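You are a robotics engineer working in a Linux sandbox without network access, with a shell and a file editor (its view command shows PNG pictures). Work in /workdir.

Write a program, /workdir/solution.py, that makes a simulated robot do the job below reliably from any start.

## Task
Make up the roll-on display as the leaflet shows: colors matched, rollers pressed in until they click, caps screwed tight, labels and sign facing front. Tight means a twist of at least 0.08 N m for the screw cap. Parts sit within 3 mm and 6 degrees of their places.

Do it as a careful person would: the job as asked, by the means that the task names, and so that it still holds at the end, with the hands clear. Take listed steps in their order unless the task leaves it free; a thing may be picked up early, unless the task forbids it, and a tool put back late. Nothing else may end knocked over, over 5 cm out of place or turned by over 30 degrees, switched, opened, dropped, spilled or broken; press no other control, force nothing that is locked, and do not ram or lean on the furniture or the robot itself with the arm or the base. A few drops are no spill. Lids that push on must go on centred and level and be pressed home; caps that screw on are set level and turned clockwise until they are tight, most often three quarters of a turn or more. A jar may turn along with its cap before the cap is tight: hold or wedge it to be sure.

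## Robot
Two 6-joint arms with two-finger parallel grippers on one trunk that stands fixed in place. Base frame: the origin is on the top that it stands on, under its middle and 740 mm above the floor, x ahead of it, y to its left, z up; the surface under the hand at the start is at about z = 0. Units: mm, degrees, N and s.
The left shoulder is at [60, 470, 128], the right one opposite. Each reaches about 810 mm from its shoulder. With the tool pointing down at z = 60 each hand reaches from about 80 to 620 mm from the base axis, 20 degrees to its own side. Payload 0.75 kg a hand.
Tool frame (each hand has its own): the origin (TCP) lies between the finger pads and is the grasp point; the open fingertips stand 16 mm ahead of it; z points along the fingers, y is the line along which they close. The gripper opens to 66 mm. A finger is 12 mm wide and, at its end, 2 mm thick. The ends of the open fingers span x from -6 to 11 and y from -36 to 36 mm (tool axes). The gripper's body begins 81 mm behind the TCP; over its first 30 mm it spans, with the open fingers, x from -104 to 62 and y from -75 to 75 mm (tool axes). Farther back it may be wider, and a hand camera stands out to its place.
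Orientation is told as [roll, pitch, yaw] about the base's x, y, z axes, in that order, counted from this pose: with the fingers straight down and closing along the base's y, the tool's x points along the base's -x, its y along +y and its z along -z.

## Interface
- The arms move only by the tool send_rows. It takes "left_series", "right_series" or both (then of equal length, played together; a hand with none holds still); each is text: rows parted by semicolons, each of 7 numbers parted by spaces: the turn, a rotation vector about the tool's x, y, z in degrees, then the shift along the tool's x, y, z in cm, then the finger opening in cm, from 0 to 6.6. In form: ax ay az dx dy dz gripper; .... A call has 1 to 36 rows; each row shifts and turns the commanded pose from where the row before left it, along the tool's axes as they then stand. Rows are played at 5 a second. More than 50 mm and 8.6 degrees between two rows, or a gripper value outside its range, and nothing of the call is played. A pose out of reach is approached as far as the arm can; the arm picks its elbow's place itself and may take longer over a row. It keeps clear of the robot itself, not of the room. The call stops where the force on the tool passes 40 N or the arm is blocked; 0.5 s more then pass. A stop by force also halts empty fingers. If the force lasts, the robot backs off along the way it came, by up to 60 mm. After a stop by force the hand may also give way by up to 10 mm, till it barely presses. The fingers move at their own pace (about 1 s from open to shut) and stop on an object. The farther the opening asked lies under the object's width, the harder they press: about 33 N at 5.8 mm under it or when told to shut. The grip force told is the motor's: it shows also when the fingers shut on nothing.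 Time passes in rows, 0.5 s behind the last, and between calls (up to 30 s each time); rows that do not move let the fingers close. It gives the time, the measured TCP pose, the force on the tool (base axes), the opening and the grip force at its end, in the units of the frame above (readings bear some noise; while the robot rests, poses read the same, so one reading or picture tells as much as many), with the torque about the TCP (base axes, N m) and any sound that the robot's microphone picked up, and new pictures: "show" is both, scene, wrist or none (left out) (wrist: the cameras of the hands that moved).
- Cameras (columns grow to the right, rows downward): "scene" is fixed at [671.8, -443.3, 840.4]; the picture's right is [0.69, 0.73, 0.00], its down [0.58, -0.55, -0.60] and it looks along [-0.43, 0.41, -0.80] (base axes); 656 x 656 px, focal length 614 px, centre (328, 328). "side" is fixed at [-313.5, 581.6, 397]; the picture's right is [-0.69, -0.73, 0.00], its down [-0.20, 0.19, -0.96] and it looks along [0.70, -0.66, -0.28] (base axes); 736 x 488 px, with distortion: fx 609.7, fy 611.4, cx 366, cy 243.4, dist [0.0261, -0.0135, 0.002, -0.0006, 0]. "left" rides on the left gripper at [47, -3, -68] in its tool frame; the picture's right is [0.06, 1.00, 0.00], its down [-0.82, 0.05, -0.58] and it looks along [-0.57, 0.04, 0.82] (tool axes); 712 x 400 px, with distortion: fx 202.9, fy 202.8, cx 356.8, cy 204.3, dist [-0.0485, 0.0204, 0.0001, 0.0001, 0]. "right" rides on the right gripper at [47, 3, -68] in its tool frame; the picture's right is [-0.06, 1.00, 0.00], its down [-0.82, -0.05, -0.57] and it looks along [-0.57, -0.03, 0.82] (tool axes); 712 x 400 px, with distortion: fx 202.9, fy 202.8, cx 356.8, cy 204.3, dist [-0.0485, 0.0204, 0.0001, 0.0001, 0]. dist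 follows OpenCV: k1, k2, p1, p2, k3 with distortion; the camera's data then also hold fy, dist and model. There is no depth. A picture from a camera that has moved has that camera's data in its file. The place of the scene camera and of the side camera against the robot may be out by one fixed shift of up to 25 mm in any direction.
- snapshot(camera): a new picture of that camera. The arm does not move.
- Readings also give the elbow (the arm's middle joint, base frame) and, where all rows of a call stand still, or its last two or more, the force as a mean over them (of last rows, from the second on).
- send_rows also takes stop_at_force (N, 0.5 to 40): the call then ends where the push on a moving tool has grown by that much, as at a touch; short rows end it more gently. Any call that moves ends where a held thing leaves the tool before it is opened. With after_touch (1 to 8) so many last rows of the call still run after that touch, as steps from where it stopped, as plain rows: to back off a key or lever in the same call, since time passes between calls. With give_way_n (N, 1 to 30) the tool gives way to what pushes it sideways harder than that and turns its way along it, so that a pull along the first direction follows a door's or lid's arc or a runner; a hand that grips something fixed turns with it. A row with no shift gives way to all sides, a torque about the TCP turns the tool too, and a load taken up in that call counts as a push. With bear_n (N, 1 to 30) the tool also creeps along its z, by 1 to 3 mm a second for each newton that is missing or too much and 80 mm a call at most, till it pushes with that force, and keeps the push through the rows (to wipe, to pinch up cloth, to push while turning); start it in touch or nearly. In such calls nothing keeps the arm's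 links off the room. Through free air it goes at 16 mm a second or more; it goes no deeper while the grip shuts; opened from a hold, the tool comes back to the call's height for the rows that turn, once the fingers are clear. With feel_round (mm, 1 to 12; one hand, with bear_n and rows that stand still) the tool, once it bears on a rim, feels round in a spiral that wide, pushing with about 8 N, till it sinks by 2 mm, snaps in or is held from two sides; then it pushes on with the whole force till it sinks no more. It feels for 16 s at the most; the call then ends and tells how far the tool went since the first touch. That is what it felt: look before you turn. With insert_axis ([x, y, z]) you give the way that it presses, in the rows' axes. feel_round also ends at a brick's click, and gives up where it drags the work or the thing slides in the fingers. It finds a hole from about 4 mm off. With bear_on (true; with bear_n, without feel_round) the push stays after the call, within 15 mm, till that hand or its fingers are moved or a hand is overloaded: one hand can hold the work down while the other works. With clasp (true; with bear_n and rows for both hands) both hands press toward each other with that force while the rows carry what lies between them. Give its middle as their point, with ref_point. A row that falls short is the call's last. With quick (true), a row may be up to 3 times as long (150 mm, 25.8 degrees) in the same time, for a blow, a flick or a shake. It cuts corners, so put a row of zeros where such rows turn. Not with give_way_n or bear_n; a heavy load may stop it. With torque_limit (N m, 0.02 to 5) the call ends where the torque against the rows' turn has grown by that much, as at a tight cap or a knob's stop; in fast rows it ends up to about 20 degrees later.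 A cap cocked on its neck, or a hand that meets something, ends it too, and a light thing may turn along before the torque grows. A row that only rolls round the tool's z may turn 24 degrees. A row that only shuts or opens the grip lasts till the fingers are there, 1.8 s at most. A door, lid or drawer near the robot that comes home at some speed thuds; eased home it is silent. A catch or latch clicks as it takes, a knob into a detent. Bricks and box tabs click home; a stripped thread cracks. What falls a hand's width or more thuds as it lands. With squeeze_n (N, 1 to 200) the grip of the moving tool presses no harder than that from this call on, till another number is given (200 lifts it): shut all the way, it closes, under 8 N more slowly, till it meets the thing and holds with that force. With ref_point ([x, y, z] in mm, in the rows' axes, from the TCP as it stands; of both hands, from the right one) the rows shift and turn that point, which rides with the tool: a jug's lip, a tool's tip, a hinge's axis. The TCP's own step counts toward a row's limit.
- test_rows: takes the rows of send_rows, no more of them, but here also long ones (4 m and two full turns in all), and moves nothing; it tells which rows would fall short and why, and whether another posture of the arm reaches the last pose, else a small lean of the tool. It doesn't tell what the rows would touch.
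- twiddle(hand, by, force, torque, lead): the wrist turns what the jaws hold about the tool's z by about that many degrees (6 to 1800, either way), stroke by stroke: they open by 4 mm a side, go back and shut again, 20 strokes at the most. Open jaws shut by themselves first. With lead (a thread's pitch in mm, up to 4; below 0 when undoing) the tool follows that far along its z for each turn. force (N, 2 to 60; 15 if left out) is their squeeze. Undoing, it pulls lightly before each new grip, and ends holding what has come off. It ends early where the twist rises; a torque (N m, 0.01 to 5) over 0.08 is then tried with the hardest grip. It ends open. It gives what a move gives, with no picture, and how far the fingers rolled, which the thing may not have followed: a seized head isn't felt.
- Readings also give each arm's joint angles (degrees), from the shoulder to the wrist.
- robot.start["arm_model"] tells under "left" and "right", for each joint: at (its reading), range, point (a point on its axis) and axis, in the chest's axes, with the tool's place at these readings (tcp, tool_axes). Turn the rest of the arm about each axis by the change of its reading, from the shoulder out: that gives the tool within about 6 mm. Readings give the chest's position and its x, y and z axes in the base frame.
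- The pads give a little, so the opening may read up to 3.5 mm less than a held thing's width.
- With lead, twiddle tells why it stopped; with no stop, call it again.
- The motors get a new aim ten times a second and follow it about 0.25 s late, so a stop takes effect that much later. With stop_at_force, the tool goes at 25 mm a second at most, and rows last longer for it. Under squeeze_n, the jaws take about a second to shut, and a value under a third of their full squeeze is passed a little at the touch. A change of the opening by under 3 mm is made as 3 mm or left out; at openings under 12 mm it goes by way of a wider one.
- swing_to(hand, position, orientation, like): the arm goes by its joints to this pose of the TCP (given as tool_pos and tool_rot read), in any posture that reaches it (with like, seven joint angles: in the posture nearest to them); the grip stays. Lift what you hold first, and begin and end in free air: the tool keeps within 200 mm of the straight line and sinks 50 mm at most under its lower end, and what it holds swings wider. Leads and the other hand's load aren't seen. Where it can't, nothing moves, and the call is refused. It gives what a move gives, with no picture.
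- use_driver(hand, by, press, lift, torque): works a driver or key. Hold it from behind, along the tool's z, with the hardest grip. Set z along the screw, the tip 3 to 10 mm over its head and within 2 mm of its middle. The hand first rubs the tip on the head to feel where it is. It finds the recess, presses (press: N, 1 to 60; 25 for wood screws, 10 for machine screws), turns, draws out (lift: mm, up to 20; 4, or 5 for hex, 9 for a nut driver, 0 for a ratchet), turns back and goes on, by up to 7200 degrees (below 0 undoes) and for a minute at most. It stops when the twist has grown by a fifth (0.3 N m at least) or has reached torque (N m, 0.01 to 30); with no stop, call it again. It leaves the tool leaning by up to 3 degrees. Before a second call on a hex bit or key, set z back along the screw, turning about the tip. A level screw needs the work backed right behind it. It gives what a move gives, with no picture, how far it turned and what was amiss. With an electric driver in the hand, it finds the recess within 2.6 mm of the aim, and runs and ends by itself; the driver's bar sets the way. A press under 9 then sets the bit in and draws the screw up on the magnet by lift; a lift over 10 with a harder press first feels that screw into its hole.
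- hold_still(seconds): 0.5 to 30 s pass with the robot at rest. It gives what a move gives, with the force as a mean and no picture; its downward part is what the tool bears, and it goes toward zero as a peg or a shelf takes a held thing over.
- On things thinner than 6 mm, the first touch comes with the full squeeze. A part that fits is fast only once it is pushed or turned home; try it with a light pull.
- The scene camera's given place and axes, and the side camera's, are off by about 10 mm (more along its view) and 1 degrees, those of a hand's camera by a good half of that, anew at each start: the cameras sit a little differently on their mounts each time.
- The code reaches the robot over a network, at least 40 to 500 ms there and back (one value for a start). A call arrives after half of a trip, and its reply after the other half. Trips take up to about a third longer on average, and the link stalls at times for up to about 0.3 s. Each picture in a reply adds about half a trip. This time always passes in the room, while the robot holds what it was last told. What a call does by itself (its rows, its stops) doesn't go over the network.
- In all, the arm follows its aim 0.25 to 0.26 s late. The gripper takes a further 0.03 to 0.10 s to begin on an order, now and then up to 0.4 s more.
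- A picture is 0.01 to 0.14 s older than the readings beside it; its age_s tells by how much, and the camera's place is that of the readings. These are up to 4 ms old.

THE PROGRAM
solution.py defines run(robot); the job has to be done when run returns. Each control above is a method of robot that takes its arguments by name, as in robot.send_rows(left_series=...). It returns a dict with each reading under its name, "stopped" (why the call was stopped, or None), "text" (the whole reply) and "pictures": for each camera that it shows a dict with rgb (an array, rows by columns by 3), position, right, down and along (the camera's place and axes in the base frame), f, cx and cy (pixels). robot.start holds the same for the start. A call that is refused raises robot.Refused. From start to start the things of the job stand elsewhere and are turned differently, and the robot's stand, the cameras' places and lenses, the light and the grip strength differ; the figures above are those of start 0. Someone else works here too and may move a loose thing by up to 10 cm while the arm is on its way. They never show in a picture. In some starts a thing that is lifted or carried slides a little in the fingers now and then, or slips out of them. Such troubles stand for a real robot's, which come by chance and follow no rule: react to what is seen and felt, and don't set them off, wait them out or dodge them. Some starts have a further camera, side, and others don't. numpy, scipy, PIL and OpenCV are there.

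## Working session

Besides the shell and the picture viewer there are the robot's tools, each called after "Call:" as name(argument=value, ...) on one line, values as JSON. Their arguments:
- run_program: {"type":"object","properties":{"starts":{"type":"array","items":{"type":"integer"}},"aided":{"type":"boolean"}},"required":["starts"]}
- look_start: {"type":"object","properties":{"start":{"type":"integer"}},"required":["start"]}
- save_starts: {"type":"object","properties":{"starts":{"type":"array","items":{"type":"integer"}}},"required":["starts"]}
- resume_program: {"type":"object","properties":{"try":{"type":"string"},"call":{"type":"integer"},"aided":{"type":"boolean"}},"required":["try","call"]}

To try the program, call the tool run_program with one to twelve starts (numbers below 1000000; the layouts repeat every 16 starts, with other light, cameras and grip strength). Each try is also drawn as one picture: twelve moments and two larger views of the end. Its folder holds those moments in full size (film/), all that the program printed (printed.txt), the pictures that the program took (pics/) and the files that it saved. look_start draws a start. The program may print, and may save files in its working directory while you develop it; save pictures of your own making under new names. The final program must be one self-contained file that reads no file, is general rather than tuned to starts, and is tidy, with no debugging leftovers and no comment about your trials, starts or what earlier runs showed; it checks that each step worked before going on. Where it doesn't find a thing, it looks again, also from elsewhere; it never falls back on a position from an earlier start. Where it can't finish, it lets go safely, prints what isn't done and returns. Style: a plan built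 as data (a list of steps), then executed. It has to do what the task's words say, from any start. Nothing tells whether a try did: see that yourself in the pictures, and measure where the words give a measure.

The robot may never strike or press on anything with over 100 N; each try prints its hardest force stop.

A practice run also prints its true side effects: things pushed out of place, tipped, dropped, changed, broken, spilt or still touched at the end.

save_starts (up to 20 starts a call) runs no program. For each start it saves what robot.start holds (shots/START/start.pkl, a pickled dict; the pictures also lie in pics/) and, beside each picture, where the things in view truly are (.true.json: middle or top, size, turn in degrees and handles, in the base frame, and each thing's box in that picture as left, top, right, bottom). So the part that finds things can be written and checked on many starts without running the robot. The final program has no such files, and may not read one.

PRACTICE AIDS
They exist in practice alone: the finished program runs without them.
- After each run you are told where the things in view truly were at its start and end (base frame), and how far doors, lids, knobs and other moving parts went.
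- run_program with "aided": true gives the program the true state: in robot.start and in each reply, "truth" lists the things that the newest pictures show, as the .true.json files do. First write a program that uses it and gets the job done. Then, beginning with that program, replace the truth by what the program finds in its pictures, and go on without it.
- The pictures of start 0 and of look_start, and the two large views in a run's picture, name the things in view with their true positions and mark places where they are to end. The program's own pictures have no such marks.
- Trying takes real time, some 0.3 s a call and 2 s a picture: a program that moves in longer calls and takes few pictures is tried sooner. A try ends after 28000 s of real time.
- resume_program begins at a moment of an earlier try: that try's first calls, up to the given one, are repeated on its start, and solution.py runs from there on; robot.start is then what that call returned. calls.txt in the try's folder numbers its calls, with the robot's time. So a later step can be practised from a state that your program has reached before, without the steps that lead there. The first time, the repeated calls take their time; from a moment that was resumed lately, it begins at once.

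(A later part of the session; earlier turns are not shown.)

View /workdir/runs/030_start1/film.png

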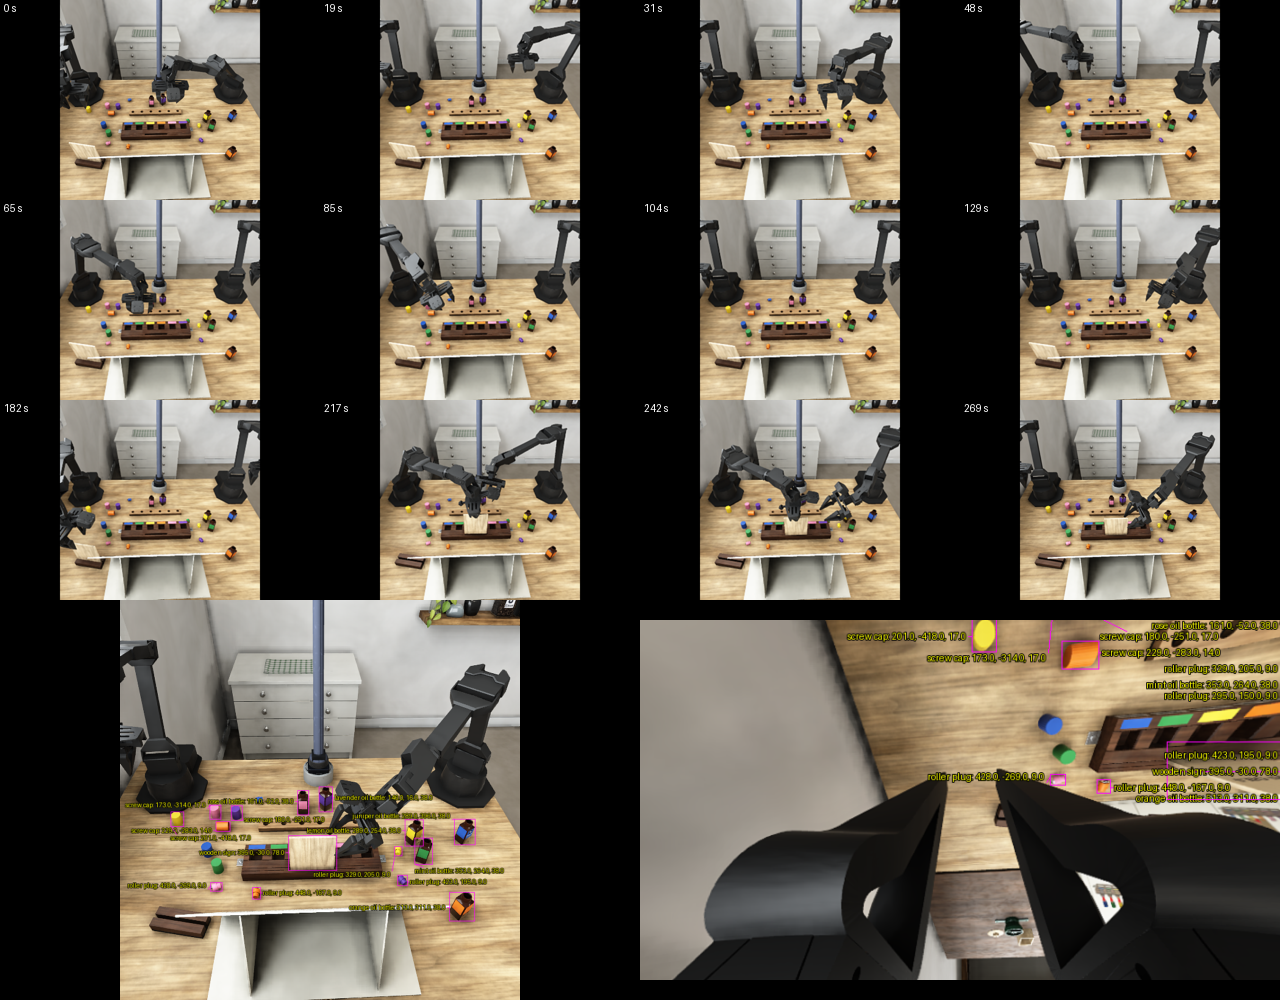

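```bash
cd /workdir && cat src/30_parts.py
```

```text
# ---------------------------------------------------------------------------- shapes of the parts
# A part's frame lies in the middle of its foot, z up as it stands in the display, its front to -x.

class Turned:
    """A round part whose colored body is a stack of cylinders (radius, bottom, top)."""

    def __init__(self, stack, height, ball=None):
        self.stack, self.height, self.ball = np.array(stack, float), height, ball
        self.radius = self.stack[:, 0].max()
        self.colored_middle = self.stack[-1, 2] / 2

    @staticmethod
    def ring(count):
        angles = np.arange(count) * 2 * np.pi / count
        return np.stack([np.cos(angles), np.sin(angles), 0 * angles], 1)

    def faces(self, eye):
        return [np.vstack([self.ring(12) * r + Z * z for z in (low, high)]) for r, low, high in self.stack]

    def covers(self, eye):
        """What is not colored and lies in front of the colored body."""
        if not self.ball or eye[2] < self.height - self.ball:
            return []
        return [np.vstack([self.ring(10) * self.ball * np.cos(a) + Z * (self.height - self.ball * (1 - np.sin(a)))
                           for a in (.2, .7, 1.2)])]

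    def hits(self, eye, points):
        rays, hit = points - eye, False
        a, b = dot(rays[:, :2], rays[:, :2]) + 1e-9, rays[:, :2] @ eye[:2]
        for r, *heights in self.stack:
            square = b * b - a * (eye[:2] @ eye[:2] - r * r)
            root = np.sqrt(np.abs(square))
            ends = np.sort((np.array(heights)[:, None] - eye[2]) / (rays[:, 2] + 1e-9), 0)
            hit = hit | ((square > 0) & (np.maximum((-b - root) / a, ends[0]) < np.minimum((-b + root) / a, ends[1])))
        return hit

    def outline(self, eye):
        """Points of the colored outline as seen from the eye, with its direction and outward."""
        ring, rows = self.ring(40), []
        for r, low, high in self.stack:
            for z, end in ((low, -1), (high, 1)):
                rows.append((ring * r + Z * z, np.cross(Z, ring), ring * r + Z * end * (high - low) / 2))
            if norm(eye[:2]) > 1.1 * r and high - low > 3:
                heights = np.arange(low + 1.5, high - 1, 1.3)[:, None] * Z
                for side in (1, -1):
                    out = rot(Z * (np.arctan2(eye[1], eye[0]) + side * np.arccos(r / norm(eye[:2])))) @ X
                    rows.append((heights + out * r, 0 * heights + Z, 0 * heights + out))
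        points, along, away = (np.vstack(column) for column in zip(*rows))
        outward = unit(np.cross(along, points - eye))
        outward *= np.sign(dot(outward, away))[:, None]
        seen = ~self.hits(eye, points + .12 * outward)
        if self.ball:
            rays, middle = unit(points - eye), Z * (self.height - self.ball) - eye
            seen &= (norm(np.cross(rays, middle)) > self.ball + .7) | (rays @ middle > norm(points - eye))
        return points[seen], along[seen], outward[seen]


class Bottle:
    """A square bottle with a colored label on each side."""
    height, radius, colored_middle, logo = 76.0, 15.0, 39.0, 46.5
    sides = spin(Z, np.arange(4) * np.pi / 2)
    label = np.array([(-15.1, y, z) for y, z in ((-12.8, 22.2), (12.8, 22.2), (12.8, 55.9), (-12.8, 55.9))])
    edges = edge_points(list(zip(label, np.roll(label, -1, 0), (10, 12, 10, 12), (-Z, Y, Z, -Y))))

    def facing(self, eye, least):
        return [side for side in self.sides if unit(apply(inv(side), eye) - self.label.mean(0))[0] < -least]

    def faces(self, eye):
        return [apply(side, self.label) for side in self.facing(eye, .1)]

    def covers(self, eye):
        return []

    def outline(self, eye):
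        points, along, outward = self.edges
        rows = [(apply(s, points), apply(s, along), apply(s, outward)) for s in self.facing(eye, .17)]
        return [np.vstack(column) for column in zip(*rows, [np.zeros((0, 3))] * 3)]


SHAPES = {'bottle': Bottle(),
          'plug': Turned(((7.45, .45, 9), (9.4, 9, 10.5), (8.72, 10.5, 20.75)), 27, ball=7),
          'cap': Turned(((13.5, .15, 33.95),), 34)}


NECK = Turned(((10, 64, 76),), 76)
PLUGGED_NECK = Turned(((10, 64, 76), (9.4, 76, 77.5), (8.72, 77.5, 87.75)), 94, ball=7)
SEATS = {'plug': 67.0, 'cap': 64.0}  # heights on the bottle when they are home


def resting(kind, x, y, heading, lying, floor=0.0):
    """Pose of a part that stands, or lies with its top toward the heading, centred over (x, y)."""
    shape = SHAPES[kind]
    if not lying:
        return standing(x, y, heading, floor)
    dip = 4 * DEG if kind == 'plug' else 0
    return (standing(x, y, heading, floor + shape.radius - 4 * np.sin(dip)) @ spin(Y, np.pi / 2 + dip)
            @ shift(z=-shape.height / 2))


def middle_of(kind, T):
    return apply(T, Z * SHAPES[kind].height / 2)


def turned_round(kind, T):
    """The pose of a lying part with the ends of its colored body swapped."""
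    middle = pose(place=apply(T, Z * SHAPES[kind].colored_middle))
    return middle @ spin(Z, np.pi) @ inv(middle) @ T


def is_lying(T):
    return abs(T[2, 2]) < .6


def overlap(view, kind, color, T):
    """How well a pose matches the color in a view (0 to 1), and the pixels that say so."""
    local = apply(inv(T), view.eye)
    if (T[:3, 3] - view.eye) @ view.camera[:3, 2] < 25:
        return 0, 0
    faces = [view.project(apply(T, face)) for face in SHAPES[kind].faces(local)]
    if not faces:
        return 0, 0
    pixels = np.vstack(faces)
    margin = 2 + .15 * np.ptp(pixels, axis=0).min()
    (x0, y0), (x1, y1) = np.int32(np.clip([pixels.min(0) - margin, pixels.max(0) + margin + 1], 0, view.size))
    if x1 <= x0 or y1 <= y0:
        return 0, 0
    classes = view.classes[y0:y1, x0:x1]
    drawn = np.zeros(classes.shape, np.uint8)
    covers = [view.project(apply(T, cover)) for cover in SHAPES[kind].covers(local)]
    for k, face in enumerate(faces + covers):
        corners = face.mean(0) + (face - face.mean(0)) * (1 - .45 / max(norm(face - face.mean(0)).mean(), 1))
        cv2.fillConvexPoly(drawn, cv2.convexHull(np.int32((corners - (x0, y0)) * 16)), int(k < len(faces)), shift=4)
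    drawn, seen = (drawn > 0) & (classes != HIDDEN), classes == color
    return (drawn & seen).sum() / max((drawn | seen).sum(), 1), drawn.sum()


def agreement(views, kind, color, T):
    """Overlap in the better views; a part may be hidden behind another one in the rest."""
    scores = np.array([overlap(view, kind, color, T) for view in views], float).reshape(-1, 2)
    scores = scores[scores[:, 1] >= 25]
    if not len(scores):
        return 0.0
    weights = np.sqrt(scores[:, 1]) * (.15 + scores[:, 0])
    return weights @ scores[:, 0] / (weights.sum() + 1.5)


EDGE_BIAS = .18  # pixels by which a colored outline shows too far in


def measure_outline(view, kind, color, T, reach):
    """Where the part's colored outline is found in a view, within reach mm of the pose."""
    points, along, outward = SHAPES[kind].outline(apply(inv(T), view.eye))
    if len(points):
        camera = inv(T) @ view.camera
        pixels, normals, width = view.normals(points, along, outward, camera)
        span = int(np.clip(reach * np.median(width), 2, 30)) + 3
        steps = np.arange(-span, span + 1.0)
        own = view.classes_at(pixels[:, None] + normals[:, None] * steps[:, None]) == color
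        sums = np.cumsum(np.pad(own, ((0, 0), (1, 0))), 1)
        drop = 2 * sums[:, 3:-3] - sums[:, :-6] - sums[:, 6:]
        offsets = steps[3:-2] - .5
        best = (drop - .9 * np.abs(offsets) / span).argmax(1)
        found, strength = view.find_edges(pixels + normals * offsets[best][:, None], normals, 2.5)
        good = ((drop[np.arange(len(best)), best] >= 2) & (strength > 2) & view.inside(found)
                & (view.classes_at(found + 2 * normals) != HIDDEN)
                & np.any([view.classes_at(found - depth * normals) == color for depth in (2, 3)], 0))
        return points[good], (found + EDGE_BIAS * normals)[good], normals[good]
    return points, np.zeros((0, 2)), np.zeros((0, 2))


# How far a pose may be off: turns about x, y, z, then shifts along them.
ON_TABLE = np.array([.4 * DEG, .4 * DEG, 25 * DEG, 15, 15, .4])
CLOSE_UP = np.array([.2 * DEG, .2 * DEG, 25 * DEG, 15, 15, .8])
IN_HAND = np.array([.4 * DEG, .8 * DEG, .4 * DEG, 2, .3, .35])  # z along the line of sight
SLIPPED = np.array([.8 * DEG, 6 * DEG, .8 * DEG, 6, .3, 6])
IN_RACK = np.array([.1 * DEG, .1 * DEG, .5 * DEG, 2.5, 2.5, 1])


def fit_pose(views, measure, T, frame, spread, reaches=(5, 2.5, 1.2, 1)):
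    """Move a pose about a frame, within a spread, till its edges lie on those that are measured.

    All edges may show a little too far out or in. Gives the pose and the number of edge points
    that agree with it.
    """
    def moved(v):
        return frame @ exp6(v) @ inv(frame) @ T

    change, count, spread = np.zeros(7), 0, np.r_[spread, .25]
    for reach in reaches:
        seen = [(view, *measure(view, moved(change), reach)) for view in views]
        if sum(len(s[1]) for s in seen) < 8:
            return T, 0

        def misfit(v):
            now = moved(v)
            return np.concatenate([(dot(view.project(apply(now, points)) - found, normals) + v[6]) / .6
                                   for view, points, found, normals in seen] + [np.repeat(v / spread / 3, 9)])

        change, errors, _ = solve(misfit, change, np.r_[POSE_SCALE, 1], 1, 2)
        count = (np.abs(errors[:-63]) < 2).sum()
    return moved(change), count


def fit_part(views, kind, color, T, spread=ON_TABLE, frame=None, reaches=(5, 2.5, 1.2, 1)):
    if frame is None:
        frame = pose(place=middle_of(kind, T))
        spread = spread * [1, 1, 1 if kind == 'bottle' or is_lying(T) else .004, 1, 1, 1]
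    return fit_pose(views, lambda view, now, reach: measure_outline(view, kind, color, now, reach),
                    T, frame, spread, reaches)


def best_views(views, kind, color, T, count):
    scores = [np.prod(np.power(overlap(view, kind, color, T), (1, .5))) for view in views]
    return [views[i] for i in np.argsort(scores)[::-1][:count] if scores[i] > 0]


def color_blobs(view, color):
    mask = cv2.morphologyEx(np.uint8(view.classes == color), cv2.MORPH_CLOSE, np.ones((3, 3), np.uint8))
    _, _, stats, middles = cv2.connectedComponentsWithStats(mask)
    return [(middle, area) for middle, area in zip(middles[1:], stats[1:, 4]) if area >= 20]


def open_views(views, kind, T, ground):
    """The views in which the ground doesn't hide a part."""
    point = apply(T, Z * (SHAPES[kind].colored_middle + 8 * (not is_lying(T))))
    eyes = np.array([view.eye for view in views])
    rays = point + unit(eyes - point)[:, None] * np.arange(3, 60, 3.0)[:, None]
    return [view for view, free in zip(views, (ground(rays) < rays[..., 2]).all(1)) if free]


def guess_poses(views, kind, color, ground, allowed):
    """Rough poses at rest (score, pose, lying, floor) for the blobs of a color, the best first."""
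    shape, guesses = SHAPES[kind], []
    for view in views:
        for (pixel, area), lying, floor in itertools.product(color_blobs(view, color), (False, True), FLOORS):
            place = view.on_plane(pixel, floor + (shape.radius if lying else shape.colored_middle))
            if kind == 'bottle':
                place += unit((place - view.eye) * [1, 1, 0]) * (-8 if lying else 12)
            if norm(place - view.eye) < 560 and ground(place) == floor and allowed(place):
                T = resting(kind, *place[:2], np.arctan2(*(place - view.eye)[1::-1]), lying, floor)
                score, pixels = overlap(view, kind, color, T)
                if score > .15 and .3 < area / pixels < 2.5:
                    guesses.append((np.sqrt(area) * score, T, lying, floor))
    rough = []
    for _, T, lying, floor in sorted(guesses, key=lambda g: -g[0]):
        if not any(lying == way and norm(T[:3, 3] - other[:3, 3]) < 9 for _, other, way, _ in rough):
            rough.append((agreement(open_views(views, kind, T, ground), kind, color, T), T, lying, floor))
    return sorted(rough, key=lambda g: -g[0])


def search_part(views, kind, color, ground, allowed, spread=ON_TABLE):
    """Poses at rest that match the views, as (score, pose), the best first.

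    ground(points) is the height of what a part would rest on; allowed(place) limits the search.
    """
    found, tried = [], []
    for rough, T, lying, floor in guess_poses(views, kind, color, ground, allowed):
        place = middle_of(kind, T)
        if len(tried) > 7 or rough < .12:
            break
        if sum(way == lying and norm(place - other) < 25 for other, way in tried) > 1:
            continue
        tried.append((place, lying))
        shown = open_views(views, kind, T, ground)
        near = best_views(shown, kind, color, T, 4)
        headings = np.arange(0, 360 if lying else 90 if kind == 'bottle' else 1, 22.5) * DEG
        options = sorted((resting(kind, *place[:2], heading, lying, floor) for heading in headings),
                         key=lambda option: -agreement(near, kind, color, option))
        for option in options[:3 if lying else 1]:
            option = fit_part(near, kind, color, option, spread)[0]
            if abs(middle_of(kind, option)[2] - place[2]) < 7:
                found.append((agreement(shown, kind, color, option), option))
    return sorted(found, key=lambda f: -f[0])


def logo_shares(aligned, color):
    """For each side of a bottle, how much of the logo's spot is not colored; NaN if unseen.

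    aligned holds views, each with the bottle's pose as it shows it.
    """
    spot = np.array([(-15.1, y, Bottle.logo + z) for y in range(-4, 5) for z in range(-4, 5)], float)
    rim = np.array([(-15.1, y, z) for y in (-10.5, -9, 9, 10.5) for z in np.arange(43, 54, 1.5)])
    sums, weights = np.zeros(4), np.zeros(4)
    for (view, T), k in itertools.product(aligned, range(4)):
        side = T @ Bottle.sides[k]
        eye = apply(inv(side), view.eye) - spot.mean(0)
        inner, outer = view.classes_of(apply(side, spot)), view.classes_of(apply(side, rim))
        size = -eye[0] / dot(eye, eye) * 13 * view.focal[0]
        if -unit(eye)[0] > .25 and size > 3.5 and (outer == color).mean() > .7 and (inner != HIDDEN).all():
            sums[k] += size ** 2 * (inner != color).mean()
            weights[k] += size ** 2
    return sums / np.where(weights > 0, weights, np.nan)


def foot_evidence(view, kind, color, T):
    """How much a view speaks for a lying part's foot being at the foot of a pose."""
    eye = apply(inv(T), view.eye)
    size = min(view.focal[0] / norm(eye), 1.6) ** 2
    if kind == 'plug':  # a thin stem here, and a shiny ball at the other end
        T = fit_part([view], kind, color, T, CLOSE_UP)[0]
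        ball = apply(T, np.vstack([Turned.ring(8) * r + Z * z for r in (1, 3) for z in (22.5, 24.5)]))
        return size * (overlap(view, kind, color, T)[0] / .15 + (view.classes_of(ball) == PALE).mean())
    if kind == 'bottle':  # broad glass here, darker and redder than the table beside the neck
        corners = apply(T, np.vstack([apply(side, [(-15, y, z) for y in (-12.5, 12.5) for z in (3, 5, 7, 9)])
                                      for side in Bottle.sides]))
        corners = corners[corners[:, 2] > T[2, 3] + 14]
        if abs(unit(eye - Z * Bottle.colored_middle)[2]) > .4 or (view.classes_of(corners) == HIDDEN).any():
            return np.nan
        red, green, blue = np.median(view.colors_at(view.project(corners)), 0) + 5
        return 3.5 * (red - green) / (abs(red - blue) + 8) - np.log(green)
    disc = apply(T, np.vstack([Turned.ring(16) * r for r in (3, 6, 9)]))  # a cap is open, and so darker, here
    rim = apply(T, Turned.ring(24) * 12.4)
    if unit(eye)[2] > -.35 or (view.classes_of(rim) == color).mean() < .6 or (view.classes_of(disc) == HIDDEN).any():
        return 0.0
    inner, outer = (view.colors_at(view.project(points)).max(1) for points in (disc, rim))
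    return size * np.clip((.8 - np.percentile(inner, 35) / np.median(outer)) / .15, -1, 1)


def end_evidence(aligned, kind, color):
    """Above 1 where a lying part clearly lies as its pose says, below -1 where it lies the other way."""
    return np.nansum([foot_evidence(view, kind, color, T) - foot_evidence(view, kind, color, turned_round(kind, T))
                      for view, T in aligned])
```

```bash
cd /workdir && sed -n 1,175p src/20_view.py; cat build.py ed.py
```

```text
# ---------------------------------------------------------------------------- pictures

COLORS = ('lavender', 'rose', 'orange', 'lemon', 'mint', 'juniper')
DARK, PALE, OTHER, HIDDEN = 6, 7, -1, -2
LINEAR = (255 * (np.arange(256) / 255) ** 2.2).astype(np.float32)
FINGER_OUTLINES = (
    [(8.4, 0, 16.6), (8.4, 2.3, 16.6), (-1.6, 0, 16.6), (19, 24, -36), (-29, 7.5, -60), (0, 24, -58)],
    [(31, 6.5, -45), (31, 22, -45), (32, 7, -56), (32, 24, -56), (-29, 7.5, -60), (19, 24, -36),
     (-29, 9, -85), (28, 24, -80)])


def color_classes(rgb):
    """For each pixel an index into COLORS, or DARK, PALE or OTHER, judged against the wood."""
    image = cv2.GaussianBlur(np.float32(rgb), (3, 3), .6)
    red, green, blue = cv2.split(image)
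    hue, saturation, value = cv2.split(cv2.cvtColor(image, cv2.COLOR_RGB2HSV))
    chroma = saturation * value
    wood = (hue > 22) & (hue < 50) & (value > 110) & (chroma > 35) & (chroma < 115) & (saturation > .27)
    wood_chroma, wood_value = (np.median(chroma[wood]), np.median(value[wood])) if wood.sum() > 3000 else (75, 165)
    warm = chroma > np.minimum(.62 * value + 9, wood_chroma + 32)
    return np.select([(hue > 245) & (hue <= 295) & (chroma > 10 + .12 * value),
                      ((hue - 295) % 360 < np.select([value > 100, value > 70], [69, 62], 55)) & (chroma > 15 + value / 11),
                      (hue > 8) & (hue <= 42) & warm & (value > 85),
                      (hue > 42) & (hue < 72) & (warm | ((green - blue > 72) & (red < green + 12))) & (value > 60),
                      (hue > 85) & (hue < 170) & (chroma > 10 + .1 * value),
                      (hue > 200) & (hue <= 245) & (chroma > 12 + .2 * value),
                      value < .45 * wood_value,
                      saturation < .6 * wood_chroma / wood_value], range(8), OTHER).astype(np.int8)


class View:
    """A hand camera's picture, with the joint readings and the finger opening at its time."""

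    def __init__(self, arm, picture):
        self.arm, self.q, self.opening = arm, arm.q.copy(), arm.opening
        self.rgb = np.ascontiguousarray(picture['rgb'], np.uint8)
        self.size = np.array(self.rgb.shape[1::-1])
        self.focal = np.array([picture['f'], picture.get('fy', picture['f'])])
        self.centre = np.array([picture['cx'], picture['cy']]) - .5
        self.distortion = np.array(picture.get('dist', np.zeros(5)), float)
        self.linear, self.raw_classes = LINEAR[self.rgb], color_classes(self.rgb)
        self.update()

    def update(self):
        self.tool = self.arm.fk(self.q)
        self.camera = self.tool @ self.arm.mount
        self.eye = self.camera[:3, 3]
        self.classes = np.where(self.finger_mask(), HIDDEN, self.raw_classes).astype(np.int16)

    def hide(self, corners, color=None):
        """Count everything, or one color, as unseen within the outline of some points."""
        if ((corners - self.eye) @ self.camera[:3, 2]).min() > 15:
            mask = np.zeros(self.classes.shape, np.uint8)
            cv2.fillConvexPoly(mask, cv2.convexHull(np.int32(np.clip(self.project(corners), -3000, 3000))), 1)
            self.classes[(mask > 0) & ((self.classes == color) | (color is None))] = HIDDEN

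    def shaded(self, point, color):
        """A copy in which all that is dark against the surroundings of a point counts as a color."""
        other, value = copy.copy(self), self.rgb.max(-1)
        around = self.project(point) + level_grid(*[np.arange(-60, 61, 4)] * 2, 0).reshape(-1, 3)[:, :2]
        bright = np.percentile(self.sample(value, around), 88)
        other.classes = np.where((value < .55 * bright) & (self.classes != HIDDEN), color, self.classes)
        return other

    def distort(self, m):
        k1, k2, p1, p2, k3 = self.distortion
        x, y = m[..., 0], m[..., 1]
        r2 = np.minimum(x * x + y * y, 9)
        gain = 1 + r2 * (k1 + r2 * (k2 + r2 * k3))
        return np.stack([x * gain + 2 * p1 * x * y + p2 * (r2 + 2 * x * x),
                         y * gain + p1 * (r2 + 2 * y * y) + 2 * p2 * x * y], -1)

    def project(self, points, camera=None):
        camera = self.camera if camera is None else camera
        local = (points - camera[:3, 3]) @ camera[:3, :3]
        slope = np.clip(local[..., :2] / np.maximum(local[..., 2:], 1e-3), -20, 20)
        return self.distort(slope) * self.focal + self.centre

    def rays(self, pixels):
        seen = (np.asarray(pixels, float) - self.centre) / self.focal
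        m = seen.copy()
        for _ in range(15):
            m += .6 * (seen - self.distort(m))
        return np.concatenate([m, np.ones_like(m[..., :1])], -1) @ self.camera[:3, :3].T

    def on_plane(self, pixels, height):
        rays = self.rays(pixels)
        return self.eye + rays * ((height - self.eye[2]) / np.minimum(rays[..., 2:], -1e-3))

    def finger_mask(self):
        mask = np.zeros(self.rgb.shape[:2], np.uint8)
        for outline, side in itertools.product(FINGER_OUTLINES, (1, -1)):
            points = (np.array(outline) + Y * self.opening / 2) * [1, side, 1]
            pairs = np.linspace(points[:, None], points[None], 6).reshape(-1, 3)
            pixels = np.clip(self.project(pairs, self.arm.mount), -3000, 3000)
            cv2.fillConvexPoly(mask, cv2.convexHull(np.int32(np.round(pixels))), 1)
        return cv2.dilate(mask, np.ones((5, 5), np.uint8))

    def inside(self, pixels, margin=4):
        return ((pixels > margin) & (pixels < self.size - 1 - margin)).all(-1)

    def sample(self, image, pixels, method=cv2.INTER_LINEAR):
        grid = np.float32(pixels).reshape(len(pixels), -1, 2)
        values = cv2.remap(image, grid, None, method, borderMode=cv2.BORDER_REPLICATE)
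        return values.reshape(pixels.shape[:-1] + image.shape[2:])

    def colors_at(self, pixels):
        return self.sample(self.rgb, pixels).astype(float)

    def classes_at(self, pixels):
        return np.where(self.inside(pixels, 1), self.sample(self.classes, pixels, cv2.INTER_NEAREST), HIDDEN)

    def classes_of(self, points):
        ahead = (points - self.eye) @ self.camera[:3, 2] > 20
        return np.where(ahead, self.classes_at(self.project(points)), HIDDEN)

    def normals(self, points, along, outward, camera=None):
        """Pixels of edge points, their outward normals, and how wide a mm outward shows."""
        pixels = self.project(points, camera)
        normals = unit(self.project(points + along, camera) - pixels)[:, ::-1] * [-1, 1]
        width = dot(self.project(points + outward, camera) - pixels, normals)
        return pixels, normals * np.where(width < 0, -1, 1)[:, None], np.abs(width)

    def find_edges(self, pixels, normals, reach, sign=None):
        """Strongest step along each normal, in linear light.

        sign +1 asks for brighter outside and -1 for darker; without it, for the inner color's end.
        """
        steps = np.arange(-reach - 1, reach + 1.01, .5)
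        profile = self.sample(self.linear, pixels[:, None] + normals[:, None] * steps[:, None],
                              cv2.INTER_CUBIC)
        change, steps = profile[:, 4:] - profile[:, :-4], steps[2:-2]
        if sign is None:
            inner, outer = profile[:, 1], profile[:, -1]
            share = dot(inner, outer) / (dot(outer, outer) + .06 * dot(inner, inner) + 1e-6)
            strength = np.maximum(-dot(change, unit(inner - outer * share[:, None])[:, None]), 0)
        else:
            strength = norm(change) * (change.sum(-1) * np.reshape(sign, (-1, 1)) >= 0)
        best = np.clip((strength * (1 - .3 * (steps / reach) ** 2)).argmax(1), 1, len(steps) - 2)
        a, b, c = (strength[np.arange(len(pixels)), best + k] for k in (-1, 0, 1))
        offset = steps[best] + .5 * np.clip(.5 * (a - c) / np.minimum(a - 2 * b + c, -1e-6), -1, 1)
        return pixels + normals * offset[:, None], b * ((b >= a) & (b >= c))


def edge_points(edges):
    """Points along straight edges (start, end, count, more fields): places, directions, fields."""
    rows = [(np.add(a, np.subtract(b, a) * (.1 + .8 * (k + .5) / n)), unit(np.subtract(b, a)), *rest)
            for a, b, n, *rest in edges for k in range(n)]
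    return [np.array(column) for column in zip(*rows)]


# ---------------------------------------------------------------------------- calibration

# The rack's frame: on the table under the middle of the row of pockets, x to the rear.
RACK_TOP, RACK_FRONT, RACK_BACK, RACK_HALF = 30.0, -36.3, 58.0, 176.0
POCKET_Y = (2.5 - np.arange(6)) * 58.0
PATCH_X, SLOT_X, STRIP_X = -27.0, 44.3, -126.0
POCKET_FLOOR, POCKET_HALF, STRIP_TOP = 8.0, 16.0, 12.0
FLOORS = (0.0, POCKET_FLOOR, STRIP_TOP, RACK_TOP)
HOLE, NAME, BODY = 10, 11, 12


def rack_edges():
    """Color patches, pockets, slot, name labels and body: edge, outward, kind, side it faces."""
    edges = []

    def rectangle(middle, a, b, counts, kind, facing=None):
        for (u, v), n in zip(((a, b), (b, a)), counts):
            for s in (1, -1):
                edges.append((middle + s * u - v, middle + s * u + v, n, s * unit(u), kind,
                              -s * unit(u) if facing is None else facing))

    for i, y in enumerate(POCKET_Y):
        rectangle(np.array([PATCH_X, y, RACK_TOP]), 7 * X, 22 * Y, (8, 4), i, Z)
import sys,glob
src=''.join(open(f).read() for f in sorted(glob.glob('/workdir/src/*.py')))
open('/workdir/lib.py','w').write(src+'\n\ndef note(*a): print(*a)\n')
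if len(sys.argv)==1: src=''.join(l for l in src.splitlines(True) if not l.rstrip().endswith('#D'))
for f in sys.argv[1:]: src+='\n\n'+open(f).read()
open('/workdir/solution.py','w').write(src.rstrip()+'\n')
def sub(p,a,b):
    p='/workdir/src/'+p if '/' not in p else p
    s=open(p).read(); assert s.count(a)>=1,(p,a); open(p,'w').write(s.replace(a,b,1))
def between(p,a,b,new):
    p='/workdir/src/'+p if '/' not in p else p
    s=open(p).read(); i=s.index(a); j=s.index(b,i) if b else len(s); open(p,'w').write(s[:i]+new+s[j:])
```

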